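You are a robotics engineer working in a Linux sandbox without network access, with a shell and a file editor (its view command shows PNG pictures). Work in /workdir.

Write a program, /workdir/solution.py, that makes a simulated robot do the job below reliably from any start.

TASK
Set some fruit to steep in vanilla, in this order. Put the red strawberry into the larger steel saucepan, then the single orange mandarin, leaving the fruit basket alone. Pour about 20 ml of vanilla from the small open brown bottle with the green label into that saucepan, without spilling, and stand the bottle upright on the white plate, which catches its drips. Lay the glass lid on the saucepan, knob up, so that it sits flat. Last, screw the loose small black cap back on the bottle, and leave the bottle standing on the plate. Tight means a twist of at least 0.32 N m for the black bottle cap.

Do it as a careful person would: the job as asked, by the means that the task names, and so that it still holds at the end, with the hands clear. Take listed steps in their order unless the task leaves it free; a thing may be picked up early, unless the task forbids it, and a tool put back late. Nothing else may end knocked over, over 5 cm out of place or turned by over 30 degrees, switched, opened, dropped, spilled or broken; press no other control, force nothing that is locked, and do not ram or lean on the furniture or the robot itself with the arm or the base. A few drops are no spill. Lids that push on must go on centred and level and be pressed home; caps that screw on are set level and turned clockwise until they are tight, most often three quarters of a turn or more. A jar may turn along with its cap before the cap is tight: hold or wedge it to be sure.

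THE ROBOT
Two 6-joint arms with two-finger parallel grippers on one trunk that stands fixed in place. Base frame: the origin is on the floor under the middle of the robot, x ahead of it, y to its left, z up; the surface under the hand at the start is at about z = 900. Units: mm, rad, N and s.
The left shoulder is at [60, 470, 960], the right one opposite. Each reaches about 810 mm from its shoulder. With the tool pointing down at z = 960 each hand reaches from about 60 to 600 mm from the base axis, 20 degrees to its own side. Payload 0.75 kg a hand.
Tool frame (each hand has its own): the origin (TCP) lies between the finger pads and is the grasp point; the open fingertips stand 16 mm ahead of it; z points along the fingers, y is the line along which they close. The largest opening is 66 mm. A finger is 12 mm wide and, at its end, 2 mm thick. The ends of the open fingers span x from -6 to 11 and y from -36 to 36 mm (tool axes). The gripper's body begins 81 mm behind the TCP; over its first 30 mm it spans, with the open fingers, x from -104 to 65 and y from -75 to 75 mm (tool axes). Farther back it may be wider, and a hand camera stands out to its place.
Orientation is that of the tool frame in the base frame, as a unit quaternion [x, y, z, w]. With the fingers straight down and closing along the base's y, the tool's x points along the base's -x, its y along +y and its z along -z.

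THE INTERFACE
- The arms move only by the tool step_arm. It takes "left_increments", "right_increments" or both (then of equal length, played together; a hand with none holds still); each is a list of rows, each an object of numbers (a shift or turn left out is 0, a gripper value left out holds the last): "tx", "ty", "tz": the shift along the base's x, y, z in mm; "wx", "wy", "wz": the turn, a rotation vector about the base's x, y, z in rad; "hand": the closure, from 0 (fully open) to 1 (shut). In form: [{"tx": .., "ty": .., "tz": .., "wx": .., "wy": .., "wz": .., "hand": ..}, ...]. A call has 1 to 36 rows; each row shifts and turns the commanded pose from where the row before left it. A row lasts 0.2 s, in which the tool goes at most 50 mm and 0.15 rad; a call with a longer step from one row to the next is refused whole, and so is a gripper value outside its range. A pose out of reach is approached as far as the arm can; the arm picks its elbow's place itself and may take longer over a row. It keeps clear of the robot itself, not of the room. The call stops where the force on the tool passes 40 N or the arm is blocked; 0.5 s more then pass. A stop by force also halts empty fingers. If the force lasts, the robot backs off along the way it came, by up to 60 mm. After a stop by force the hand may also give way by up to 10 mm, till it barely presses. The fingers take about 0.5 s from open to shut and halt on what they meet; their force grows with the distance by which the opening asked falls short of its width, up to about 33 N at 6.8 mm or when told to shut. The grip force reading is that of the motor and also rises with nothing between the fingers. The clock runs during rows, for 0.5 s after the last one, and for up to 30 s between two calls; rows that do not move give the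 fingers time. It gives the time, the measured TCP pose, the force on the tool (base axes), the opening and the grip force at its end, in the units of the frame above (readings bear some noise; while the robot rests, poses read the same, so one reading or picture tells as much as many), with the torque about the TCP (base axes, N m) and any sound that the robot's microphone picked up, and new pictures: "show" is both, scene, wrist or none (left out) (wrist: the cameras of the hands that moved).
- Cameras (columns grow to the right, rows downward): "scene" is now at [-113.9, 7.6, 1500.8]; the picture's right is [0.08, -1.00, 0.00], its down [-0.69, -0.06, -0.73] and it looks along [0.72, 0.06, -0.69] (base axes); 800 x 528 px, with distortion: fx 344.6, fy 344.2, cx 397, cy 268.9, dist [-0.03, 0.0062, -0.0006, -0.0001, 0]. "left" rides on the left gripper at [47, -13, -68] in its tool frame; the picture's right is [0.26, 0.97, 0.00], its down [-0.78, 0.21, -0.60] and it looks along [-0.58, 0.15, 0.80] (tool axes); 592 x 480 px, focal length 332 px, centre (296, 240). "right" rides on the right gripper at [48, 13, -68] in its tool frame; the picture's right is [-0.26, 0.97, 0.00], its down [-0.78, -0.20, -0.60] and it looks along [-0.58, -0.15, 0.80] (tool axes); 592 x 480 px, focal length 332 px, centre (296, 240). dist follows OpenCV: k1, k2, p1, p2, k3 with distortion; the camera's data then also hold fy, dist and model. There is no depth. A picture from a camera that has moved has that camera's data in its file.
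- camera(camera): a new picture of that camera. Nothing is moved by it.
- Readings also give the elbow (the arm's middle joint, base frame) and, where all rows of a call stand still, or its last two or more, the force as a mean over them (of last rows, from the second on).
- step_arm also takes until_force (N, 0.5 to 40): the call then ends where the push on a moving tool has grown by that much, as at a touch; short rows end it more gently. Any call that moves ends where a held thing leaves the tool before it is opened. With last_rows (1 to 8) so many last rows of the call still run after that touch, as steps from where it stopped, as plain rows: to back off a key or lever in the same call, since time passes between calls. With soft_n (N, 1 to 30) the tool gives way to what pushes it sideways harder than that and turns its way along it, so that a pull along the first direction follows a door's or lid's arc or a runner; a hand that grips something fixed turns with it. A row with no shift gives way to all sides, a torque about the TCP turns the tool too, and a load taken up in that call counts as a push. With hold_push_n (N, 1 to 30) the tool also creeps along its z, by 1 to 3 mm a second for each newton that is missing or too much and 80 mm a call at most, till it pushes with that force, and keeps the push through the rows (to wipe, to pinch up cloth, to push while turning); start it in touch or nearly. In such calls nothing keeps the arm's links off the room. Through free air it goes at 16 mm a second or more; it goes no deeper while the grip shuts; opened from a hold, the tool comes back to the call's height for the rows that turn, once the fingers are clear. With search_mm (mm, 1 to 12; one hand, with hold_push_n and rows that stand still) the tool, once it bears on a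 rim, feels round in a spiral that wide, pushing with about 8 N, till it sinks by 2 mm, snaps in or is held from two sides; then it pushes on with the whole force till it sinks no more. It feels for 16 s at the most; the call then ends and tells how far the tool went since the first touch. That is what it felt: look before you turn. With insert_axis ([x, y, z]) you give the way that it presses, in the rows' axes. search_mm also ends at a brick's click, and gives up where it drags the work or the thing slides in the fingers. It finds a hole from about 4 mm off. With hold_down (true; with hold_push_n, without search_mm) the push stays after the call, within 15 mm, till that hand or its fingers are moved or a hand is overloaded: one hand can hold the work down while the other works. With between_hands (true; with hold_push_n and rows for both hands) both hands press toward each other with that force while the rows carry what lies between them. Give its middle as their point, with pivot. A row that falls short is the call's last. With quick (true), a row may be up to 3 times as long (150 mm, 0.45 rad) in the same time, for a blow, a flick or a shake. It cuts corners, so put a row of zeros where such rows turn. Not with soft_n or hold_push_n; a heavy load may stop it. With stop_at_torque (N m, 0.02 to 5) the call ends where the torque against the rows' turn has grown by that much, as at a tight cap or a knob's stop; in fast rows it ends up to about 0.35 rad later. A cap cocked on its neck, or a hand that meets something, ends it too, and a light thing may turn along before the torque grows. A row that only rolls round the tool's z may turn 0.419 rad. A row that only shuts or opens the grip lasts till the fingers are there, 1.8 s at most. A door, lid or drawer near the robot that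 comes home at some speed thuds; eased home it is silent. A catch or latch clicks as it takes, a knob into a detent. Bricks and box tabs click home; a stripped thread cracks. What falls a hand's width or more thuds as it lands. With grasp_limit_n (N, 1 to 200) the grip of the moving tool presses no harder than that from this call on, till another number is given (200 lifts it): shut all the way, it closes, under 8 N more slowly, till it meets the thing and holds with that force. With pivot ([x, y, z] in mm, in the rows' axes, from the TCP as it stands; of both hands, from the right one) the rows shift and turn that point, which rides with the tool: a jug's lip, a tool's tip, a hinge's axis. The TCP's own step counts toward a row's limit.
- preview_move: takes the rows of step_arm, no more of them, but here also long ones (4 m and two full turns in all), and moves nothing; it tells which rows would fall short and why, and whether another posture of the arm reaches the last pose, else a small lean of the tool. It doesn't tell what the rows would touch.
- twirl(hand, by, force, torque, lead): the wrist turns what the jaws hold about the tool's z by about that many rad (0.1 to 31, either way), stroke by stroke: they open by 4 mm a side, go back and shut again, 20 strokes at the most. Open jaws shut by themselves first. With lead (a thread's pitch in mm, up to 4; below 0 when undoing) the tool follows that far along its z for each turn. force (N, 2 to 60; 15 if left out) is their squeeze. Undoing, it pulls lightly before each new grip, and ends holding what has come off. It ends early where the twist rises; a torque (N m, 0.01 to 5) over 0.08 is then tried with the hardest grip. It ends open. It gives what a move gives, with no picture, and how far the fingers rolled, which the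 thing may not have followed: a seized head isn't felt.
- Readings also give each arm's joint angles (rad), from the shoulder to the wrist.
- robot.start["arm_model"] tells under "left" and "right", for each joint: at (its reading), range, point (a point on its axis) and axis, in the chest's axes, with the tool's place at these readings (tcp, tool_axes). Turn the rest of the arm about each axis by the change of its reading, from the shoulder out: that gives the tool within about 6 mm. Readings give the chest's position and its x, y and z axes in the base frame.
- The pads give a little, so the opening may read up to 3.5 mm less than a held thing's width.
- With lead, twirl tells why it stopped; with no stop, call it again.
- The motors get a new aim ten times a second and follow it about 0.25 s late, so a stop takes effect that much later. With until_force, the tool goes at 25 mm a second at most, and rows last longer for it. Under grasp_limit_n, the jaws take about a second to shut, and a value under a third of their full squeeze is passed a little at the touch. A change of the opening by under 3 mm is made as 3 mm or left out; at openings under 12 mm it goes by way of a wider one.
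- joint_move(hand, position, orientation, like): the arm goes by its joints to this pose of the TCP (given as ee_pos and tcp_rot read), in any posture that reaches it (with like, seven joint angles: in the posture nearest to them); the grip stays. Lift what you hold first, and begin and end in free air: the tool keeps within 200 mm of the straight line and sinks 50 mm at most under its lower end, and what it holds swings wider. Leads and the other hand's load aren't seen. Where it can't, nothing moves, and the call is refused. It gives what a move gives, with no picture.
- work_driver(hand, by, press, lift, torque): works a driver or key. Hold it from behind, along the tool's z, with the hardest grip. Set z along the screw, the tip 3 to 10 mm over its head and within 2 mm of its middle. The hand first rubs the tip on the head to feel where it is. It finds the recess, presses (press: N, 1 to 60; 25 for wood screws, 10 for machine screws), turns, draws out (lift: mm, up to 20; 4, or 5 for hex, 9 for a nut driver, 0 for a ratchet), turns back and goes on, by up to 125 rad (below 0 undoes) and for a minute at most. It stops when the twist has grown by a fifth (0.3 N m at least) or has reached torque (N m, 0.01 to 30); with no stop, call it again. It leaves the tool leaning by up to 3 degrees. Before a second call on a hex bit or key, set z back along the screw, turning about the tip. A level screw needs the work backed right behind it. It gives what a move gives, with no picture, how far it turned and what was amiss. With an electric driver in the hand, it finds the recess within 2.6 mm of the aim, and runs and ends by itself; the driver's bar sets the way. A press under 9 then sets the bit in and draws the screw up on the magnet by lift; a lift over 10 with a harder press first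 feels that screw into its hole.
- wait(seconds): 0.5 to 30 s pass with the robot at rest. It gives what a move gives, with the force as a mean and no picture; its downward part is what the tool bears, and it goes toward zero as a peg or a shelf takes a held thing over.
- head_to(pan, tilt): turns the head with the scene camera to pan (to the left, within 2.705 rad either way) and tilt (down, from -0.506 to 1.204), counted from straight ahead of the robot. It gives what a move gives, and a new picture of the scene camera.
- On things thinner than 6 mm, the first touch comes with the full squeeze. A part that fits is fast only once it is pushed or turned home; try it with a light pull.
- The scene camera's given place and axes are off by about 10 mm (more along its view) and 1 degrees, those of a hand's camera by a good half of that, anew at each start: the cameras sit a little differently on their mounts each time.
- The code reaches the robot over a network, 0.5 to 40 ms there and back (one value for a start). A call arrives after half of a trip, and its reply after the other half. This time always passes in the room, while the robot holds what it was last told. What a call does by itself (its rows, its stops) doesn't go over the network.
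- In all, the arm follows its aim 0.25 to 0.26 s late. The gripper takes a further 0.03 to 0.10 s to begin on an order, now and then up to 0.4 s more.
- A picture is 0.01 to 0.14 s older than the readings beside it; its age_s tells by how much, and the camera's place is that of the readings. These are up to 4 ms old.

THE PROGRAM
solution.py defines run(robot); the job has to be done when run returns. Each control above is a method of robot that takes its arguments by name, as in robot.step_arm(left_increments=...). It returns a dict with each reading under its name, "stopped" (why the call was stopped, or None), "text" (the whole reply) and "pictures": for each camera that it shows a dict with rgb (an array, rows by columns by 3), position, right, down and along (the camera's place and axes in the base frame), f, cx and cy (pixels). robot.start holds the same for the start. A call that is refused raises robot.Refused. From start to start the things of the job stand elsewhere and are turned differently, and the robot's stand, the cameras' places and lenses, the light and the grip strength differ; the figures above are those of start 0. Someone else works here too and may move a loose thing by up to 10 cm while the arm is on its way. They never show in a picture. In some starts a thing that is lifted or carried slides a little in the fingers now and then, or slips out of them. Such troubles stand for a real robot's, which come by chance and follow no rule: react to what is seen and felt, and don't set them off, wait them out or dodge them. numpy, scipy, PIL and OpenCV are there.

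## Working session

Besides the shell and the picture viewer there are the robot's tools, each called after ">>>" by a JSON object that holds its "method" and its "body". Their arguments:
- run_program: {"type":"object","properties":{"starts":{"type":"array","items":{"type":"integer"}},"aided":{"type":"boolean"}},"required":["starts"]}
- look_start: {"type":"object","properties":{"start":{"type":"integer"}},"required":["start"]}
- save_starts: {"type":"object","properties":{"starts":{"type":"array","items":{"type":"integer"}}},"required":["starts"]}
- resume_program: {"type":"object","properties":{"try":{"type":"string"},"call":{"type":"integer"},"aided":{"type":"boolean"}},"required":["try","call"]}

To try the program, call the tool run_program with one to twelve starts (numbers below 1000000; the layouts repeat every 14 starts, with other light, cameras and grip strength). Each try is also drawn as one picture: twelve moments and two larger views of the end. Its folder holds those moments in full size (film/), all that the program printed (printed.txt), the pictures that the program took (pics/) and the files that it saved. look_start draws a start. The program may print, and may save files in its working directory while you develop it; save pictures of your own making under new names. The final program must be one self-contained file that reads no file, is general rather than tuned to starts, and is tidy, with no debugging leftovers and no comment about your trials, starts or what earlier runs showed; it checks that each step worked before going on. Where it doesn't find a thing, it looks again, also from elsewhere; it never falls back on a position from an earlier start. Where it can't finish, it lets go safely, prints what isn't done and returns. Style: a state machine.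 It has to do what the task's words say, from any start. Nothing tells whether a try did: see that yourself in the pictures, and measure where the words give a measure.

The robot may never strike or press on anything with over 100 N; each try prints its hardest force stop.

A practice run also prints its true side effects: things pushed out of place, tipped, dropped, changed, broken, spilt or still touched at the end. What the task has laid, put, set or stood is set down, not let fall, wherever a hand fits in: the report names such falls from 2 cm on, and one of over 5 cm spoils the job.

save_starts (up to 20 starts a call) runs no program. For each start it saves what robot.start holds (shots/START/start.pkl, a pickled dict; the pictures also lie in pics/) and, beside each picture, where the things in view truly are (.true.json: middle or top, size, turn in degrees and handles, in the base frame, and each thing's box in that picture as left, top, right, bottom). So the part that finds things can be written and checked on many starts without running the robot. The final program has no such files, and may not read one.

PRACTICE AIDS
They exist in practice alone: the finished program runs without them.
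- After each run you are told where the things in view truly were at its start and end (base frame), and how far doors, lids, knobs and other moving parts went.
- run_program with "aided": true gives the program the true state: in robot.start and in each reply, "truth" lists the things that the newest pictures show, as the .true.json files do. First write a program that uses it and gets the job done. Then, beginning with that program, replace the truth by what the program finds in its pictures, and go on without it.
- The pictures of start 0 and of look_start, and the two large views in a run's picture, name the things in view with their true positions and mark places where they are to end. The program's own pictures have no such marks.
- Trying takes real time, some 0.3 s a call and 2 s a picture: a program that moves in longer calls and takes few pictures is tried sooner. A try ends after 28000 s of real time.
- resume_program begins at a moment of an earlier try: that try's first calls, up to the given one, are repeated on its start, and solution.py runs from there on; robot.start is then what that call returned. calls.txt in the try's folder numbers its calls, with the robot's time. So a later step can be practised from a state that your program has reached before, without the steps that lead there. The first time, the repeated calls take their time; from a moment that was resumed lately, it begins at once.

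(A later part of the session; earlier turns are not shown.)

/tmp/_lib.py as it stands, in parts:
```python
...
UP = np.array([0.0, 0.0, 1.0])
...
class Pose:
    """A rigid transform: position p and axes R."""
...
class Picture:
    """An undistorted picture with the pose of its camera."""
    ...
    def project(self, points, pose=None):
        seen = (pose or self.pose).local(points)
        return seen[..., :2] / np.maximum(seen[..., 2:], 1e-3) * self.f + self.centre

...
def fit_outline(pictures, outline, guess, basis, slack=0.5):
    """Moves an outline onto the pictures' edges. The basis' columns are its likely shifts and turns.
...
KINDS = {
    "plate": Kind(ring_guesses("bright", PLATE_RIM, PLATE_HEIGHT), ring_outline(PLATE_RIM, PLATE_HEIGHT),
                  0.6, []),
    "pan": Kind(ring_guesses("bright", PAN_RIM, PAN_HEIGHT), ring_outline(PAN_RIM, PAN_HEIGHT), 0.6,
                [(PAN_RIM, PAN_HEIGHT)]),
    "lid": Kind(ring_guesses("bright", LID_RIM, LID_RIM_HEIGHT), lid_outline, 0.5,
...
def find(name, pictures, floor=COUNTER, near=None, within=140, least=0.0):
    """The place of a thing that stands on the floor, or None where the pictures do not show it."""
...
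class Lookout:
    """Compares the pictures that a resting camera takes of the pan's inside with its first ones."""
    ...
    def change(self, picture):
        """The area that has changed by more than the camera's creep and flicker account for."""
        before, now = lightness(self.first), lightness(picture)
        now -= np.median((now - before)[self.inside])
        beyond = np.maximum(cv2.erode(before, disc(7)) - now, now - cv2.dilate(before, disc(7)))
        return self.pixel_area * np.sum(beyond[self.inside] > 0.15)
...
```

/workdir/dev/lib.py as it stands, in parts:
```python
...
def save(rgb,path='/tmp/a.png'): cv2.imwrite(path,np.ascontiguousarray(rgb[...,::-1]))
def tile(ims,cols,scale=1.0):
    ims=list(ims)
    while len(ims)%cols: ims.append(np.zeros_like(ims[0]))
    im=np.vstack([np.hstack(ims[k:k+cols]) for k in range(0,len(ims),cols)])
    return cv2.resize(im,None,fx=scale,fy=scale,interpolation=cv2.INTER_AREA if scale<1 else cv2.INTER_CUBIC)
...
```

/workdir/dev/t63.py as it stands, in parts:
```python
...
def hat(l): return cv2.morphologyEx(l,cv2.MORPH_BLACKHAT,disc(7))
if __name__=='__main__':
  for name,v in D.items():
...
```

>>> {"method": "run_program", "body": {"starts": [100,101,102,103,104,105,106,107,108,109]}}

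```text
start 100: the program ran to its end; ended at 502 s after 340 calls; force stops 0; side effects: none; picture: runs/050_start100/film.png
truly, at the start (base frame, mm): strawberry middle [374.0, 39.0, 922.0], turned -143.0 degrees; saucepan middle [693.0, 230.0, 949.0], turned 0.0 degrees; mandarin middle [556.0, 432.0, 923.0], turned -91.0 degrees; vanilla extract bottle middle [485.0, -83.0, 962.0], turned 14.0 degrees; side plate middle [395.0, 190.0, 910.0], turned -90.0 degrees; saucepan lid middle [420.0, 400.0, 929.0], turned -90.0 degrees; black bottle cap middle [395.0, 138.0, 914.0], turned -90.0 degrees; tea towel middle [520.0, -728.0, 903.0], its own corners [[345.0, -626.0, 901.0], [348.0, -631.0, 903.0], [354.0, -629.0, 904.0], [359.0, -629.0, 906.0]], 26% lying open
truly, at the end (base frame, mm): strawberry middle [560.0, 205.0, 924.0], turned 93.0 degrees; saucepan middle [693.0, 230.0, 949.0], turned 0.0 degrees; mandarin middle [603.0, 247.0, 928.0], turned -61.0 degrees; vanilla extract bottle middle [397.0, 191.0, 968.0], turned 54.0 degrees; side plate middle [395.0, 190.0, 910.0], turned -90.0 degrees; saucepan lid middle [609.0, 231.0, 1016.0], turned -102.0 degrees; black bottle cap middle [397.0, 191.0, 1025.0], turned -24.0 degrees; silicone spatula middle [430.0, 700.0, 906.0], turned -90.0 degrees; tea towel middle [520.0, -728.0, 903.0], its own corners [[345.0, -626.0, 901.0], [348.0, -631.0, 903.0], [354.0, -629.0, 904.0], [359.0, -629.0, 906.0]], 26% lying open; ramekin middle [650.0, -210.0, 923.0], turned -90.0 degrees; measuring cup middle [704.0, 453.0, 928.0], turned -125.0 degrees
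truly, parts that move: top baking drawer slides from 0 (shut) to 380 (open) mm: 0 at the start, 0 to 0 on the way, 0 at the end; dial turns from 0 (shut) to 355 (open) degrees: 0 at the start, 0 to 0 on the way, 0 at the end; hob minus key slides from 0 (shut) to 2 (open) mm: -0 at the start, -0 to -0 on the way, -0 at the end; second baking drawer slides from 0 (shut) to 380 (open) mm: 0 at the start, 0 to 0 on the way, 0 at the end; hob power key slides from 0 (shut) to 2 (open) mm: -0 at the start, -0 to -0 on the way, -0 at the end
Done, with about 20 ml poured.

start 101: the program ran to its end; ended at 602 s after 395 calls; force stops 16, the hardest at 40 N; side effects: none; picture: runs/050_start101/film.png
truly, at the start (base frame, mm): strawberry middle [320.0, -243.0, 922.0], turned -131.0 degrees; saucepan middle [693.0, 30.0, 949.0], turned 0.0 degrees; mandarin middle [566.0, 181.0, 923.0], turned 89.0 degrees; vanilla extract bottle middle [500.0, -159.0, 962.0], turned 170.0 degrees; side plate middle [395.0, -10.0, 910.0], turned -90.0 degrees; saucepan lid middle [371.0, 237.0, 929.0], turned 81.0 degrees; silicone spatula middle [430.0, 500.0, 906.0], turned -90.0 degrees; ramekin middle [650.0, -410.0, 923.0], turned -90.0 degrees; hob power key middle [644.0, 505.0, 903.0], slid to -0.0 (shut 0.0, open 2.0); hob plus key middle [644.0, 542.0, 903.0], slid to -0.0 (shut 0.0, open 2.0); hob minus key middle [644.0, 570.0, 903.0], slid to -0.0 (shut 0.0, open 2.0)
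truly, at the end (base frame, mm): strawberry middle [520.0, 21.0, 921.0], turned -93.0 degrees; saucepan middle [656.0, 31.0, 949.0], turned -5.0 degrees; mandarin middle [598.0, 72.0, 928.0], turned -141.0 degrees; vanilla extract bottle middle [393.0, -12.0, 968.0], turned -178.0 degrees; side plate middle [393.0, -10.0, 910.0], turned -92.0 degrees; saucepan lid middle [573.0, 38.0, 1015.0], turned -8.0 degrees; silicone spatula middle [430.0, 500.0, 906.0], turned -90.0 degrees; ramekin middle [650.0, -410.0, 923.0], turned -90.0 degrees; hob power key middle [644.0, 505.0, 903.0], slid to -0.0 (shut 0.0, open 2.0); hob plus key middle [644.0, 542.0, 903.0], slid to -0.0 (shut 0.0, open 2.0); hob minus key middle [644.0, 570.0, 903.0], slid to -0.0 (shut 0.0, open 2.0); back right ring key middle [644.0, 607.0, 903.0], slid to -0.0 (shut 0.0, open 2.0); black bottle cap middle [393.0, -12.0, 1025.0], turned -87.0 degrees; whisk middle [730.0, -290.0, 927.0], turned 3.0 degrees; front right ring key middle [644.0, 633.0, 903.0], slid to -0.0 (shut 0.0, open 2.0); top baking drawer middle [495.0, 365.0, 756.0], slid to 0.0 (shut 0.0, open 380.0)
truly, parts that move: hob power key slides from 0 (shut) to 2 (open) mm: -0 at the start, -0 to -0 on the way, -0 at the end; hob plus key slides from 0 (shut) to 2 (open) mm: -0 at the start, -0 to -0 on the way, -0 at the end; hob minus key slides from 0 (shut) to 2 (open) mm: -0 at the start, -0 to -0 on the way, -0 at the end; back right ring key slides from 0 (shut) to 2 (open) mm: -0 at the start, -0 to -0 on the way, -0 at the end; top baking drawer slides from 0 (shut) to 380 (open) mm: 0 at the start, 0 to 0 on the way, 0 at the end; front right ring key slides from 0 (shut) to 2 (open) mm: -0 at the start, -0 to -0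 on the way, -0 at the end; dial turns from 0 (shut) to 355 (open) degrees: 0 at the start, 0 to 0 on the way, 0 at the end; back left ring key slides from 0 (shut) to 2 (open) mm: -0 at the start, -0 to -0 on the way, -0 at the end
Done, with about 20 ml poured.

start 102: the program ran to its end; ended at 565 s after 357 calls; force stops 0; side effects: none; picture: runs/050_start102/film.png
truly, at the start (base frame, mm): strawberry middle [427.0, -158.0, 922.0], turned -178.0 degrees; saucepan middle [693.0, 30.0, 949.0], turned 0.0 degrees; mandarin middle [580.0, 200.0, 923.0], turned -90.0 degrees; vanilla extract bottle middle [509.0, -198.0, 962.0], turned -155.0 degrees; side plate middle [395.0, -10.0, 910.0], turned -90.0 degrees; saucepan lid middle [441.0, 251.0, 929.0], turned 87.0 degrees; silicone spatula middle [430.0, 500.0, 906.0], turned -90.0 degrees; ramekin middle [650.0, -410.0, 923.0], turned -90.0 degrees; hob power key middle [644.0, 505.0, 903.0], slid to -0.0 (shut 0.0, open 2.0); hob plus key middle [644.0, 542.0, 903.0], slid to -0.0 (shut 0.0, open 2.0); hob minus key middle [644.0, 570.0, 903.0], slid to -0.0 (shut 0.0, open 2.0)
truly, at the end (base frame, mm): strawberry middle [612.0, 92.0, 921.0], turned -47.0 degrees; saucepan middle [658.0, 47.0, 949.0], turned -3.0 degrees; mandarin middle [524.0, 70.0, 935.0], turned -89.0 degrees; vanilla extract bottle middle [394.0, -10.0, 968.0], turned -135.0 degrees; side plate middle [395.0, -10.0, 910.0], turned -90.0 degrees; saucepan lid middle [576.0, 51.0, 1016.0], turned -174.0 degrees; silicone spatula middle [430.0, 500.0, 906.0], turned -90.0 degrees; ramekin middle [650.0, -410.0, 923.0], turned -90.0 degrees; black bottle cap middle [394.0, -10.0, 1025.0], turned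 -84.0 degrees; whisk middle [730.0, -290.0, 927.0], turned 3.0 degrees; top baking drawer middle [495.0, 365.0, 756.0], slid to 0.0 (shut 0.0, open 380.0)
truly, parts that move: hob power key slides from 0 (shut) to 2 (open) mm: -0 at the start, -0 to -0 on the way, -0 at the end; hob plus key slides from 0 (shut) to 2 (open) mm: -0 at the start, -0 to -0 on the way, -0 at the end; hob minus key slides from 0 (shut) to 2 (open) mm: -0 at the start, -0 to -0 on the way, -0 at the end; top baking drawer slides from 0 (shut) to 380 (open) mm: 0 at the start, 0 to 0 on the way, 0 at the end; dial turns from 0 (shut) to 355 (open) degrees: 0 at the start, 0 to 0 on the way, 0 at the end; front right ring key slides from 0 (shut) to 2 (open) mm: -0 at the start, -0 to -0 on the way, -0 at the end; second baking drawer slides from 0 (shut) to 380 (open) mm: 0 at the start, 0 to 0 on the way, 0 at the end; back right ring key slides from 0 (shut) to 2 (open) mm: -0 at the start, -0 to -0 on the way, -0 at the end
Done, with about 22 ml poured.

start 103: the program ran to its end; ended at 574 s after 366 calls; force stops 0; side effects: none; picture: runs/050_start103/film.png
truly, at the start (base frame, mm): strawberry middle [297.0, -224.0, 922.0], turned -14.0 degrees; saucepan middle [693.0, 30.0, 949.0], turned 0.0 degrees; mandarin middle [563.0, 228.0, 923.0], turned -78.0 degrees; vanilla extract bottle middle [460.0, -255.0, 962.0], turned -167.0 degrees; side plate middle [373.0, -12.0, 910.0], turned 4.0 degrees; saucepan lid middle [383.0, 231.0, 929.0], turned 80.0 degrees; silicone spatula middle [430.0, 500.0, 906.0], turned -90.0 degrees; black bottle cap middle [425.0, -8.0, 914.0], turned 4.0 degrees; hob power key middle [644.0, 505.0, 903.0], slid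 to -0.0 (shut 0.0, open 2.0); hob plus key middle [644.0, 542.0, 903.0], slid to -0.0 (shut 0.0, open 2.0); hob minus key middle [644.0, 570.0, 903.0], slid to -0.0 (shut 0.0, open 2.0); back right ring key middle [644.0, 607.0, 903.0], slid to -0.0 (shut 0.0, open 2.0)
truly, at the end (base frame, mm): strawberry middle [600.0, -1.0, 921.0], turned 2.0 degrees; saucepan middle [654.0, 39.0, 949.0], turned -5.0 degrees; mandarin middle [549.0, 18.0, 934.0], turned -32.0 degrees; vanilla extract bottle middle [374.0, -12.0, 968.0], turned -133.0 degrees; side plate middle [373.0, -12.0, 910.0], turned 4.0 degrees; saucepan lid middle [572.0, 46.0, 1015.0], turned -1.0 degrees; silicone spatula middle [430.0, 500.0, 906.0], turned -90.0 degrees; ramekin middle [650.0, -410.0, 923.0], turned -90.0 degrees; hob power key middle [644.0, 505.0, 903.0], slid to -0.0 (shut 0.0, open 2.0); hob plus key middle [644.0, 542.0, 903.0], slid to -0.0 (shut 0.0, open 2.0); hob minus key middle [644.0, 570.0, 903.0], slid to -0.0 (shut 0.0, open 2.0); back right ring key middle [644.0, 607.0, 903.0], slid to -0.0 (shut 0.0, open 2.0); black bottle cap middle [374.0, -12.0, 1025.0], turned -163.0 degrees; whisk middle [730.0, -290.0, 927.0], turned 3.0 degrees; top baking drawer middle [495.0, 365.0, 756.0], slid to 0.0 (shut 0.0, open 380.0); front right ring key middle [644.0, 633.0, 903.0], slid to -0.0 (shut 0.0, open 2.0)
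truly, parts that move: hob power key slides from 0 (shut) to 2 (open) mm: -0 at the start, -0 to -0 on the way, -0 at the end; hob plus key slides from 0 (shut) to 2 (open) mm: -0 at the start, -0 to -0 on the way, -0 at the end; hob minus key slides from 0 (shut) to 2 (open) mm: -0 at the start, -0 to -0 on the way, -0 at the end; back right ring key slides from 0 (shut) to 2 (open) mm: -0 at the start, -0 to -0 on the way, -0 at the end; top baking drawer slides from 0 (shut) to 380 (open) mm: 0 at the start, 0 to 0 on the way, 0 at the end; front right ring key slides from 0 (shut) to 2 (open) mm: -0 at the start, -0 to -0 on the way, -0 at the end; back left ring key slides from 0 (shut) to 2 (open) mm: -0 at the start, -0 to -0 on the way, -0 at the end; dial turns from 0 (shut) to 355 (open) degrees: 0 at the start, 0 to 0 on the way, 0 at the end
Done, with about 20 ml poured.

start 104: the program ran to its end; ended at 838 s after 514 calls; force stops 4, the hardest at 40 N; side effects: mandarin does not stay where it was left; picture: runs/050_start104/film.png
truly, at the start (base frame, mm): strawberry middle [356.0, -222.0, 922.0], turned -83.0 degrees; saucepan middle [693.0, 80.0, 949.0], turned 0.0 degrees; mandarin middle [555.0, 316.0, 923.0], turned -46.0 degrees; vanilla extract bottle middle [525.0, -216.0, 962.0], turned 75.0 degrees; side plate middle [360.0, 42.0, 910.0], turned 92.0 degrees; saucepan lid middle [387.0, 278.0, 929.0], turned -170.0 degrees; black bottle cap middle [358.0, 94.0, 914.0], turned 92.0 degrees; ramekin middle [650.0, -360.0, 923.0], turned -90.0 degrees
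truly, at the end (base frame, mm): strawberry middle [551.0, 81.0, 921.0], turned -45.0 degrees; saucepan middle [679.0, 84.0, 949.0], turned -4.0 degrees; mandarin middle [585.0, 35.0, 934.0], turned -4.0 degrees; vanilla extract bottle middle [362.0, 40.0, 968.0], turned 102.0 degrees; side plate middle [360.0, 42.0, 910.0], turned 93.0 degrees; saucepan lid middle [597.0, 88.0, 1016.0], turned 169.0 degrees; silicone spatula middle [430.0, 550.0, 906.0], turned -90.0 degrees; ramekin middle [650.0, -360.0, 923.0], turned -90.0 degrees; hob power key middle [644.0, 555.0, 903.0], slid to -0.0 (shut 0.0, open 2.0); black bottle cap middle [362.0, 40.0, 1025.0], turned 142.0 degrees; top baking drawer middle [495.0, 415.0, 756.0], slid to 0.0 (shut 0.0, open 380.0)
truly, parts that move: hob power key slides from 0 (shut) to 2 (open) mm: -0 at the start, -0 to -0 on the way, -0 at the end; top baking drawer slides from 0 (shut) to 380 (open) mm: 0 at the start, 0 to 0 on the way, 0 at the end; dial turns from 0 (shut) to 355 (open) degrees: 0 at the start, 0 to 0 on the way, 0 at the end; hob minus key slides from 0 (shut) to 2 (open) mm: -0 at the start, -0 to -0 on the way, -0 at the end; hob plus key slides from 0 (shut) to 2 (open) mm: -0 at the start, -0 to -0 on the way, -0 at the end; second baking drawer slides from 0 (shut) to 380 (open) mm: 0 at the start, 0 to 0 on the way, 0 at the end
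Done, with about 21 ml poured.

start 105: the program ran to its end; ended at 582 s after 340 calls; force stops 2, the hardest at 40 N; side effects: saucepan lid was dropped, not set down; mandarin does not stay where it was left; strawberry does not stay where it was left; saucepan lid was let fall 7 cm into its place; picture: runs/050_start105/film.png
truly, at the start (base frame, mm): strawberry middle [330.0, -232.0, 922.0], turned 114.0 degrees; saucepan middle [698.0, 15.0, 949.0], turned -1.0 degrees; mandarin middle [556.0, 245.0, 923.0], turned 94.0 degrees; vanilla extract bottle middle [470.0, -316.0, 962.0], turned 145.0 degrees; side plate middle [377.0, -18.0, 910.0], turned 177.0 degrees; saucepan lid middle [400.0, 228.0, 929.0], turned -4.0 degrees; silicone spatula middle [430.0, 500.0, 906.0], turned -90.0 degrees; hob power key middle [644.0, 505.0, 903.0], slid to -0.0 (shut 0.0, open 2.0); ramekin middle [650.0, -410.0, 923.0], turned -90.0 degrees; hob plus key middle [644.0, 542.0, 903.0], slid to -0.0 (shut 0.0, open 2.0); hob minus key middle [644.0, 570.0, 903.0], slid to -0.0 (shut 0.0, open 2.0); back right ring key middle [644.0, 607.0, 903.0], slid to -0.0 (shut 0.0, open 2.0)
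truly, at the end (base frame, mm): saucepan middle [654.0, 16.0, 949.0], turned -5.0 degrees; mandarin middle [580.0, 61.0, 928.0], turned 78.0 degrees; vanilla extract bottle middle [403.0, 8.0, 968.0], turned -156.0 degrees; side plate middle [377.0, -18.0, 910.0], turned 177.0 degrees; saucepan lid middle [421.0, 184.0, 929.0], turned 22.0 degrees; black bottle cap middle [325.0, -15.0, 914.0], turned 177.0 degrees; silicone spatula middle [430.0, 500.0, 906.0], turned -90.0 degrees; measuring cup middle [704.0, 253.0, 928.0], turned -125.0 degrees; top baking drawer middle [495.0, 365.0, 756.0], slid to 0.0 (shut 0.0, open 380.0); ramekin middle [650.0, -410.0, 923.0], turned -90.0 degrees
truly, parts that move: hob power key slides from 0 (shut) to 2 (open) mm: -0 at the start, -0 to -0 on the way, -0 at the end; hob plus key slides from 0 (shut) to 2 (open) mm: -0 at the start, -0 to -0 on the way, -0 at the end; hob minus key slides from 0 (shut) to 2 (open) mm: -0 at the start, -0 to -0 on the way, -0 at the end; back right ring key slides from 0 (shut) to 2 (open) mm: -0 at the start, -0 to -0 on the way, -0 at the end; top baking drawer slides from 0 (shut) to 380 (open) mm: 0 at the start, 0 to 0 on the way, 0 at the end; dial turns from 0 (shut) to 355 (open) degrees: 0 at the start, 0 to 0 on the way, 0 at the end; front right ring key slides from 0 (shut) to 2 (open) mm: -0 at the start, -0 to -0 on the way, -0 at the end; second baking drawer slides from 0 (shut) to 380 (open) mm: 0 at the start, 0 to 0 on the way, 0 at the end
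lay_lid: the lid is not to be seen over the pan
lay_lid: the lid is not to be seen over the pan
lay_lid: the lid is not to be seen over the pan
lay_lid: the lid is not to be seen over the pan
lay_lid: the lid is not to be seen over the pan
lay_lid: the lid is not to be seen over the pan
While clearing the hands: the left arm finds no free way.
While clearing the hands: the left arm was stopped: stopped in row 35 (left hand): the held thing left the tool; the commanded pose is now the measured one.
While clearing the hands: the left arm finds no free way.
Not done: lay the lid on the saucepan; screw the cap on; leave the bottle on the plate.

start 106: the program ran to its end; ended at 565 s after 366 calls; force stops 0; side effects: none; picture: runs/050_start106/film.png
truly, at the start (base frame, mm): strawberry middle [424.0, -285.0, 922.0], turned -128.0 degrees; saucepan middle [693.0, -20.0, 949.0], turned 0.0 degrees; mandarin middle [569.0, 125.0, 923.0], turned 4.0 degrees; vanilla extract bottle middle [541.0, -335.0, 962.0], turned 170.0 degrees; side plate middle [373.0, -114.0, 910.0], turned 18.0 degrees; saucepan lid middle [390.0, 205.0, 929.0], turned 176.0 degrees; silicone spatula middle [430.0, 450.0, 906.0], turned -90.0 degrees; black bottle cap middle [422.0, -98.0, 914.0], turned 18.0 degrees
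truly, at the end (base frame, mm): saucepan middle [653.0, -30.0, 949.0], turned 5.0 degrees; mandarin middle [552.0, -31.0, 928.0], turned -16.0 degrees; vanilla extract bottle middle [372.0, -116.0, 968.0], turned -166.0 degrees; side plate middle [373.0, -114.0, 910.0], turned 18.0 degrees; saucepan lid middle [570.0, -36.0, 1016.0], turned -104.0 degrees; silicone spatula middle [430.0, 450.0, 906.0], turned -90.0 degrees; black bottle cap middle [372.0, -116.0, 1025.0], turned 177.0 degrees; ramekin middle [650.0, -460.0, 923.0], turned -90.0 degrees; back right ring key middle [644.0, 557.0, 903.0], slid to -0.0 (shut 0.0, open 2.0); front right ring key middle [644.0, 583.0, 903.0], slid to -0.0 (shut 0.0, open 2.0); top baking drawer middle [495.0, 315.0, 756.0], slid to 0.0 (shut 0.0, open 380.0); whisk middle [730.0, -340.0, 927.0], turned 3.0 degrees
truly, parts that move: hob power key slides from 0 (shut) to 2 (open) mm: -0 at the start, -0 to -0 on the way, -0 at the end; hob plus key slides from 0 (shut) to 2 (open) mm: -0 at the start, -0 to -0 on the way, -0 at the end; hob minus key slides from 0 (shut) to 2 (open) mm: -0 at the start, -0 to -0 on the way, -0 at the end; front right ring key slides from 0 (shut) to 2 (open) mm: -0 at the start, -0 to -0 on the way, -0 at the end; front left ring key slides from 0 (shut) to 2 (open) mm: -0 at the start, -0 to -0 on the way, -0 at the end; top baking drawer slides from 0 (shut) to 380 (open) mm: 0 at the start, 0 to 0 on the way, 0 at the end; dial turns from 0 (shut) to 355 (open) degrees: 0 at the start, 0 to 0 on the way, 0 at the end; back right ring key slides from 0 (shut) to 2 (open) mm: -0 at the start, -0 to -0 on the way, -0 at the end
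Done, with about 19 ml poured.

start 107: the program ran to its end; ended at 916 s after 577 calls; force stops 18, the hardest at 40 N; side effects: mandarin does not stay where it was left; strawberry does not stay where it was left; picture: runs/050_start107/film.png
truly, at the start (base frame, mm): strawberry middle [294.0, -306.0, 922.0], turned -5.0 degrees; saucepan middle [693.0, -20.0, 949.0], turned 0.0 degrees; mandarin middle [563.0, 222.0, 923.0], turned 161.0 degrees; vanilla extract bottle middle [545.0, -209.0, 962.0], turned -132.0 degrees; side plate middle [395.0, -60.0, 910.0], turned -90.0 degrees; saucepan lid middle [362.0, 186.0, 929.0], turned -171.0 degrees; black bottle cap middle [395.0, -112.0, 914.0], turned -90.0 degrees; silicone spatula middle [430.0, 450.0, 906.0], turned -90.0 degrees
truly, at the end (base frame, mm): saucepan middle [661.0, -38.0, 949.0], turned 6.0 degrees; mandarin middle [617.0, -12.0, 935.0], turned 162.0 degrees; vanilla extract bottle middle [392.0, -60.0, 968.0], turned -149.0 degrees; side plate middle [395.0, -60.0, 910.0], turned -90.0 degrees; saucepan lid middle [577.0, -48.0, 1016.0], turned 159.0 degrees; silicone spatula middle [430.0, 450.0, 906.0], turned -90.0 degrees; hob power key middle [644.0, 455.0, 903.0], slid to -0.0 (shut 0.0, open 2.0); black bottle cap middle [392.0, -60.0, 1025.0], turned -109.0 degrees; hob plus key middle [644.0, 492.0, 903.0], slid to -0.0 (shut 0.0, open 2.0); ramekin middle [650.0, -460.0, 923.0], turned -90.0 degrees; hob minus key middle [644.0, 520.0, 903.0], slid to -0.0 (shut 0.0, open 2.0); back right ring key middle [644.0, 557.0, 903.0], slid to -0.0 (shut 0.0, open 2.0); front right ring key middle [644.0, 583.0, 903.0], slid to -0.0 (shut 0.0, open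 2.0); back left ring key middle [644.0, 609.0, 903.0], slid to -0.0 (shut 0.0, open 2.0); top baking drawer middle [495.0, 315.0, 756.0], slid to 0.0 (shut 0.0, open 380.0); whisk middle [730.0, -340.0, 927.0], turned 3.0 degrees
truly, parts that move: hob power key slides from 0 (shut) to 2 (open) mm: -0 at the start, -0 to -0 on the way, -0 at the end; hob plus key slides from 0 (shut) to 2 (open) mm: -0 at the start, -0 to -0 on the way, -0 at the end; hob minus key slides from 0 (shut) to 2 (open) mm: -0 at the start, -0 to -0 on the way, -0 at the end; back right ring key slides from 0 (shut) to 2 (open) mm: -0 at the start, -0 to -0 on the way, -0 at the end; front right ring key slides from 0 (shut) to 2 (open) mm: -0 at the start, -0 to -0 on the way, -0 at the end; back left ring key slides from 0 (shut) to 2 (open) mm: -0 at the start, -0 to -0 on the way, -0 at the end; front left ring key slides from 0 (shut) to 2 (open) mm: -0 at the start, -0 to -0 on the way, -0 at the end; top baking drawer slides from 0 (shut) to 380 (open) mm: 0 at the start, 0 to 0 on the way, 0 at the end
pour: the bottle has slid down in the fingers
Done, with about 21 ml poured.

start 108: the program ran to its end; ended at 587 s after 382 calls; force stops 1, the hardest at 40 N; side effects: none; picture: runs/050_start108/film.png
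truly, at the start (base frame, mm): strawberry middle [452.0, -222.0, 922.0], turned 25.0 degrees; saucepan middle [693.0, 30.0, 949.0], turned 0.0 degrees; mandarin middle [560.0, 188.0, 923.0], turned 16.0 degrees; vanilla extract bottle middle [529.0, -199.0, 962.0], turned 172.0 degrees; side plate middle [395.0, -10.0, 910.0], turned -90.0 degrees; saucepan lid middle [365.0, 228.0, 929.0], turned 87.0 degrees; silicone spatula middle [430.0, 500.0, 906.0], turned -90.0 degrees; black bottle cap middle [395.0, -62.0, 914.0], turned -90.0 degrees
truly, at the end (base frame, mm): strawberry middle [589.0, 2.0, 921.0], turned 158.0 degrees; saucepan middle [652.0, 40.0, 949.0], turned -5.0 degrees; mandarin middle [554.0, 94.0, 928.0], turned 116.0 degrees; vanilla extract bottle middle [395.0, -10.0, 968.0], turned -172.0 degrees; side plate middle [395.0, -10.0, 910.0], turned -90.0 degrees; saucepan lid middle [569.0, 48.0, 1016.0], turned 0.0 degrees; silicone spatula middle [430.0, 500.0, 906.0], turned -90.0 degrees; ramekin middle [650.0, -410.0, 923.0], turned -90.0 degrees; hob power key middle [644.0, 505.0, 903.0], slid to -0.0 (shut 0.0, open 2.0); hob plus key middle [644.0, 542.0, 903.0], slid to -0.0 (shut 0.0, open 2.0); hob minus key middle [644.0, 570.0, 903.0], slid to -0.0 (shut 0.0, open 2.0); black bottle cap middle [395.0, -10.0, 1025.0], turned -85.0 degrees; back right ring key middle [644.0, 607.0, 903.0], slid to -0.0 (shut 0.0, open 2.0); whisk middle [730.0, -290.0, 927.0], turned 3.0 degrees; top baking drawer middle [495.0, 365.0, 756.0], slid to 0.0 (shut 0.0, open 380.0); front right ring key middle [644.0, 633.0, 903.0], slid to -0.0 (shut 0.0, open 2.0)
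truly, parts that move: hob power key slides from 0 (shut) to 2 (open) mm: -0 at the start, -0 to -0 on the way, -0 at the end; hob plus key slides from 0 (shut) to 2 (open) mm: -0 at the start, -0 to -0 on the way, -0 at the end; hob minus key slides from 0 (shut) to 2 (open) mm: -0 at the start, -0 to -0 on the way, -0 at the end; back right ring key slides from 0 (shut) to 2 (open) mm: -0 at the start, -0 to -0 on the way, -0 at the end; top baking drawer slides from 0 (shut) to 380 (open) mm: 0 at the start, 0 to 0 on the way, 0 at the end; front right ring key slides from 0 (shut) to 2 (open) mm: -0 at the start, -0 to -0 on the way, -0 at the end; dial turns from 0 (shut) to 355 (open) degrees: 0 at the start, 0 to 0 on the way, 0 at the end; back left ring key slides from 0 (shut) to 2 (open) mm: -0 at the start, -0 to -0 on the way, -0 at the end
Done, with about 20 ml poured.

start 109: the program ran to its end; ended at 951 s after 601 calls; force stops 0; side effects: vanilla bottle/cap tipped; picture: runs/050_start109/film.png
truly, at the start (base frame, mm): strawberry middle [315.0, -209.0, 922.0], turned 55.0 degrees; saucepan middle [692.0, 95.0, 949.0], turned 3.0 degrees; mandarin middle [568.0, 267.0, 923.0], turned 99.0 degrees; vanilla extract bottle middle [443.0, -152.0, 962.0], turned 158.0 degrees; side plate middle [374.0, 5.0, 910.0], turned -178.0 degrees; saucepan lid middle [403.0, 299.0, 929.0], turned 174.0 degrees; silicone spatula middle [430.0, 550.0, 906.0], turned -90.0 degrees; hob power key middle [644.0, 555.0, 903.0], slid to -0.0 (shut 0.0, open 2.0); ramekin middle [650.0, -360.0, 923.0], turned -90.0 degrees; hob plus key middle [644.0, 592.0, 903.0], slid to -0.0 (shut 0.0, open 2.0)
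truly, at the end (base frame, mm): saucepan middle [681.0, 94.0, 949.0], turned -2.0 degrees; vanilla extract bottle middle [402.0, 33.0, 968.0], turned 176.0 degrees; side plate middle [374.0, 5.0, 910.0], turned -178.0 degrees; saucepan lid middle [597.0, 96.0, 1015.0], turned 153.0 degrees; silicone spatula middle [430.0, 550.0, 906.0], turned -90.0 degrees; ramekin middle [650.0, -360.0, 923.0], turned -90.0 degrees; top baking drawer middle [495.0, 415.0, 756.0], slid to 0.0 (shut 0.0, open 380.0); measuring cup middle [704.0, 303.0, 928.0], turned -125.0 degrees
truly, parts that move: hob power key slides from 0 (shut) to 2 (open) mm: -0 at the start, -0 to -0 on the way, -0 at the end; hob plus key slides from 0 (shut) to 2 (open) mm: -0 at the start, -0 to -0 on the way, -0 at the end; top baking drawer slides from 0 (shut) to 380 (open) mm: 0 at the start, 0 to 0 on the way, 0 at the end; dial turns from 0 (shut) to 355 (open) degrees: 0 at the start, 0 to 0 on the way, 0 at the end; hob minus key slides from 0 (shut) to 2 (open) mm: -0 at the start, -0 to -0 on the way, -0 at the end; second baking drawer slides from 0 (shut) to 380 (open) mm: 0 at the start, 0 to 0 on the way, 0 at the end
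take_lid: the lid is not where it was
tighten_cap: the fingers have lost the cap
tighten_cap: the fingers have lost the cap
tighten_cap: the fingers have lost the cap
take_cap: the bottle leaves no room to take the cap
take_cap: the bottle leaves no room to take the cap
take_cap: the bottle leaves no room to take the cap
take_cap: the bottle leaves no room to take the cap
take_cap: the bottle leaves no room to take the cap
take_cap: the bottle leaves no room to take the cap
Not done: stand the bottle on the plate; screw the cap on; leave the bottle on the plate.
```

```bash
cd /workdir/runs; ls 050_start104 ; head -3 050_start104/calls.txt; for s in 104 107; do echo == $s; grep -c wait 050_start$s/calls.txt; tail -8 050_start$s/calls.txt | cut -c1-150; ls 050_start$s/pics | tail -4; done
```

```text
calls.txt
film
film.png
pics
printed.txt
solution.py
1 3.4 s step_arm
2 4.7 s step_arm
3 4.7 s camera
== 104
74
507 824.6 s wait
508 824.7 s camera
509 828.2 s wait
510 828.2 s camera
511 831.7 s wait
512 831.7 s camera
513 832.9 s step_arm
514 838.4 s step_arm
553_left.json
553_left.png
555_left.json
555_left.png
== 107
74
570 902.0 s wait
571 902.0 s camera
572 905.5 s wait
573 905.5 s camera
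574 909.1 s wait
575 909.1 s camera
576 910.2 s step_arm
577 915.5 s step_arm
616_right.json
616_right.png
618_right.json
618_right.png
```

```bash
cd /workdir/dev; cat > pics.py <<'E'
from lib import *
import json
def rawpics(run,cam=None):
    out=[]
    for f in sorted(glob.glob('/workdir/runs/%s/pics/*.png'%run)):
        n,c=os.path.basename(f)[:-4].split('_')
        if cam in(None,c): out.append((int(n),c,f))
    return out
def load(f):
    j=json.load(open(f[:-4]+'.json'));j['rgb']=cv2.imread(f)[...,::-1];c=f[:-4].split('_')[-1];p=Picture(j,c if c!='scene' else None)
    return p
def label(im,t):
    im=np.ascontiguousarray(im);cv2.putText(im,str(t),(4,18),0,0.6,(255,255,0),2);return im
if __name__=='__main__':
    import sys
    cols,scale=int(sys.argv[1]),float(sys.argv[2]);ims=[]
    for a in sys.argv[3:]:
        run,ns=a.split(':');P={n:f for n,c,f in rawpics(run)}
        for n in ns.split(','):
            for k in ([int(n)] if '-' not in n else [k for k in P if int(n.split('-')[0])<=k<=int(n.split('-')[1])]):
                ims.append(label((255*(cv2.resize(cv2.imread(P[k])[...,::-1],(592,480))/255.)**0.75).astype(np.uint8),k))
    save(tile(ims,cols,scale))
E
cat > t69.py <<'E'
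from pics import *
rows=[]
for s in (104,107):
    fs=rawpics('050_start%d'%s)[-71:];ps=[load(f[2]) for f in fs]
    pan=find('pan',ps[:1]);pan=fit_outline(ps[:1],KINDS['pan'].outline,Pose(pan),np.eye(6)[:,:3]*8)[0].p
    print([round(Lookout([a],pan).change(b)) for a,b in zip(ps,ps[1:])])
    c=ps[0].project(pan+60*UP).astype(int)
    rows+=[label(p.rgb[c[1]-110:c[1]+110,c[0]-110:c[0]+110],i) for i,p in enumerate(ps) if i in(0,1,2,20,21,40,41,68,69,70)]
save(tile(rows,5,1))
E
python t69.py
```

```text
numpy/_core/fromnumeric.py:3860: RuntimeWarning: Mean of empty slice.
  return _methods._mean(a, axis=axis, dtype=dtype,
numpy/_core/_methods.py:144: RuntimeWarning: invalid value encountered in divide
  ret = ret.dtype.type(ret / rcount)
Traceback (most recent call last):
  File "/workdir/dev/t69.py", line 6, in <module>
    print([round(Lookout([a],pan).change(b)) for a,b in zip(ps,ps[1:])])
           ~~~~~^^^^^^^^^^^^^^^^^^^^^^^^^^^^
ValueError: cannot convert float NaN to integer
```

View /tmp/a.png

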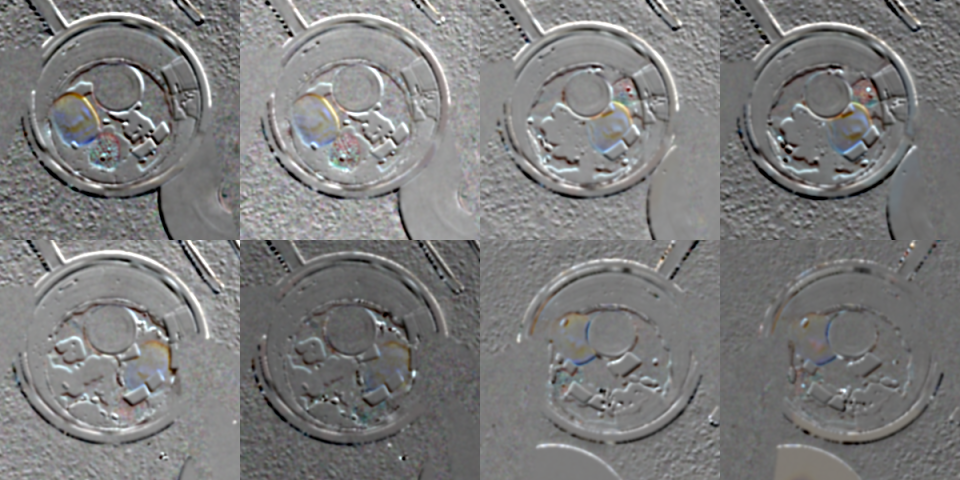

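```bash
cd /workdir/dev; cat > t69.py <<'E'
from pics import *
rows=[]
for s,pan in ((104,[596,88,900.]),(107,[578,-47,900.])):
    fs=rawpics('050_start%d'%s)[-71:];ps=[load(f[2]) for f in fs];pan=np.array(pan)
    print([round(Lookout([a],pan).change(b)) for a,b in zip(ps,ps[1:])])
    c=ps[0].project(pan+60*UP).astype(int)
    rows+=[label(p.rgb[c[1]-110:c[1]+110,c[0]-110:c[0]+110],i) for i,p in enumerate(ps) if i in(0,1,2,20,21,40,41,68,69,70)]
save(tile(rows,5,1))
E
python t69.py
```

```text
[924, 1472, 1038, 1302, 1780, 1191, 818, 1344, 2503, 3245, 1184, 590, 1032, 273, 588, 182, 272, 597, 342, 406, 465, 403, 907, 452, 480, 748, 855, 369, 786, 464, 1801, 591, 651, 253, 617, 628, 754, 519, 460, 388, 461, 581, 1489, 656, 626, 605, 481, 494, 1815, 469, 983, 921, 320, 400, 446, 422, 404, 264, 355, 641, 554, 499, 391, 402, 819, 1480, 528, 443, 442, 338]
[1792, 4389, 2736, 1093, 2014, 1242, 1353, 2679, 3068, 2217, 1288, 3192, 3335, 1526, 1906, 1943, 1483, 1374, 1443, 1102, 1401, 2193, 1638, 2276, 900, 1370, 1218, 1504, 1601, 3670, 1967, 1278, 1462, 1834, 3095, 2769, 3121, 4020, 2086, 2921, 3916, 3804, 4681, 1281, 3234, 2331, 1189, 3052, 2724, 2133, 4573, 2642, 2671, 1478, 1160, 1361, 1532, 950, 1235, 1550, 2093, 2236, 1516, 4898, 2449, 2249, 1699, 3824, 2519, 1953]
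```

View /tmp/a.png

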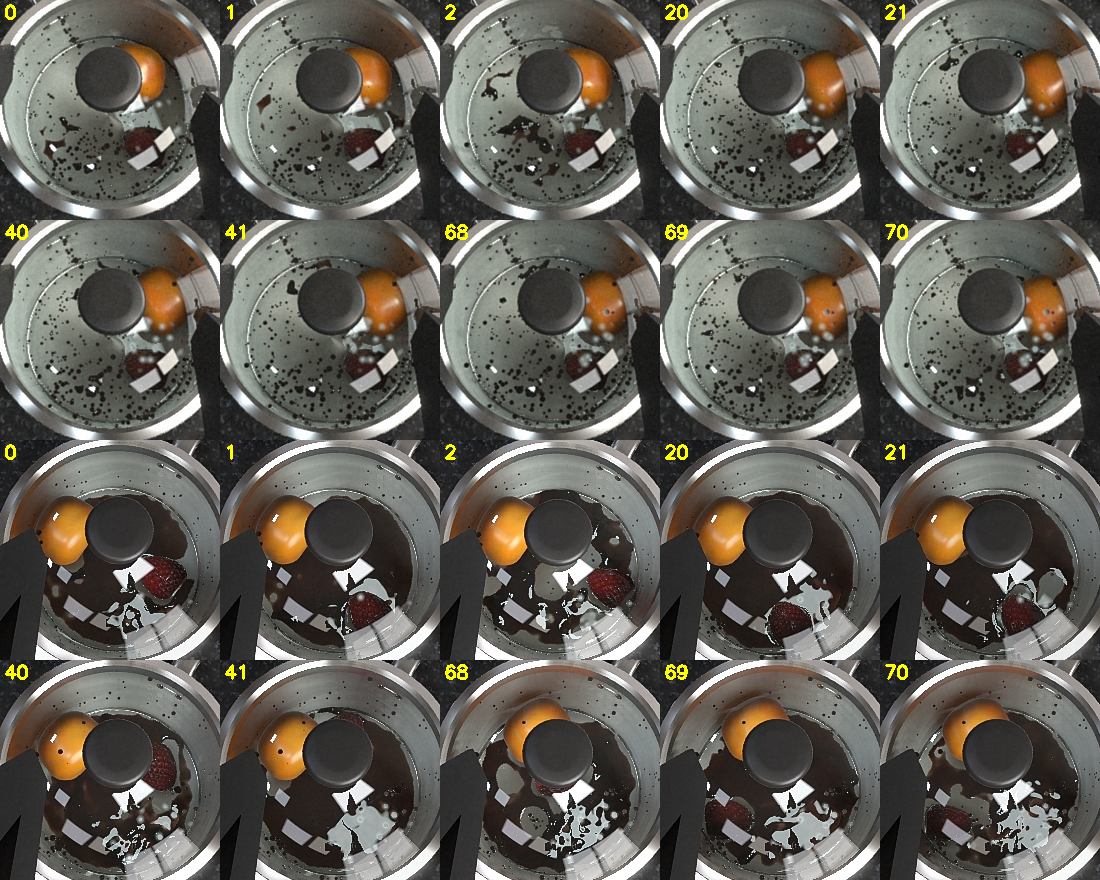

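```bash
cd /workdir/dev; cat > pools.py <<'E'
from pics import *
import sys
rows=[]
for d in sorted(sum([glob.glob('/workdir/runs/%s*'%a) for a in sys.argv[1:]],[])):
    run=os.path.basename(d);f=[x for x in rawpics(run) if x[1]!='scene'][-1];p=load(f[2])
    g=cv2.GaussianBlur(p.grey,(0,0),2);c=cv2.HoughCircles(g.astype(np.uint8),cv2.HOUGH_GRADIENT,1,300,param1=60,param2=20,minRadius=95,maxRadius=125)
    c=np.clip(c[0,0,:2].astype(int),110,[480,370]) if c is not None else (296,240)
    rows.append(label(p.rgb[c[1]-110:c[1]+110,c[0]-110:c[0]+110],run[4:]))
save(tile(rows,5 if len(rows)<11 else 6,0.9))
E
python pools.py 050; cp /tmp/a.png /tmp/b.png; python - <<'E'
import sys;sys.path.insert(0,'/workdir/dev')
from pics import *
print([(n,c[0]) for n,c,f in rawpics('050_start104')][55:125])
E
```

```text
[(169, 'r'), (170, 'r'), (171, 's'), (174, 'l'), (175, 'r'), (184, 'l'), (186, 'l'), (188, 'l'), (190, 'l'), (192, 'l'), (194, 'l'), (196, 'l'), (199, 'l'), (201, 'l'), (203, 'l'), (205, 'l'), (207, 'l'), (209, 'l'), (211, 'l'), (213, 'l'), (215, 'l'), (217, 'l'), (219, 'l'), (221, 'l'), (223, 'l'), (225, 'l'), (227, 'l'), (229, 'l'), (232, 'l'), (234, 'l'), (236, 'l'), (238, 'l'), (244, 'l'), (246, 'l'), (253, 'l'), (254, 'l'), (257, 's'), (259, 'r'), (264, 'r'), (270, 'l'), (271, 's'), (273, 'l'), (278, 'l'), (282, 'l'), (283, 's'), (287, 'r'), (289, 'r'), (295, 'r'), (297, 'r'), (300, 'r'), (303, 'l'), (304, 's'), (306, 'l'), (309, 'l'), (313, 'l'), (317, 'r'), (319, 'r'), (321, 'r'), (325, 'r'), (328, 'r'), (334, 'l'), (336, 'l'), (337, 'l'), (341, 'l'), (348, 'l'), (405, 'l'), (408, 'l'), (410, 'l'), (413, 'l'), (415, 'l')]
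```

View /tmp/b.png

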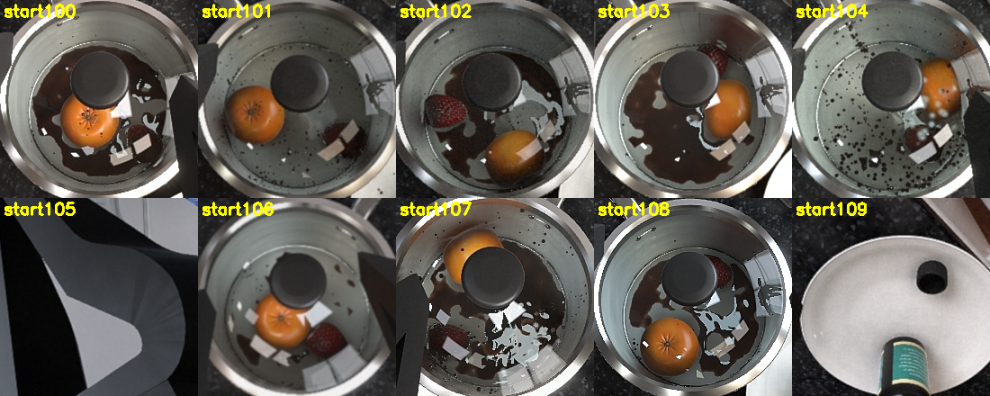

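```bash
cd /workdir/dev; python - <<'E'
import sys;sys.path.insert(0,'/workdir/dev')
from pics import *
ims=[]
for s in (101,104,106,107):
    run='050_start%d'%s;C=[l.split() for l in open('/workdir/runs/%s/calls.txt'%run)]
    w=[i for i,c in enumerate(C) if c[-1]=='wait'][0]
    P=[x for x in rawpics(run)]
    # pictures in order; count camera calls up to the first wait
    k=sum(c[-1]=='camera' for c in C[:w]);P=[x for x in P if x[0]>0]
    sel=[P[k-3],P[k-1],P[k],P[k+1],P[k+2],P[k+3]];print([x[:2] for x in sel])
    ims+=[label(cv2.imread(x[2])[...,::-1][90:390,146:446],'%d:%d'%(s,x[0])) for x in sel[:4]]
save(tile(ims,4,0.9))
E
```

```text
[(266, 'left'), (270, 'left'), (275, 'left'), (277, 'left'), (284, 'left'), (285, 'left')]
[(234, 'left'), (238, 'left'), (244, 'left'), (246, 'left'), (253, 'left'), (254, 'left')]
[(229, 'left'), (233, 'left'), (238, 'left'), (240, 'left'), (247, 'left'), (248, 'left')]
[(291, 'left'), (295, 'left'), (302, 'left'), (304, 'left'), (311, 'left'), (312, 'left')]
```

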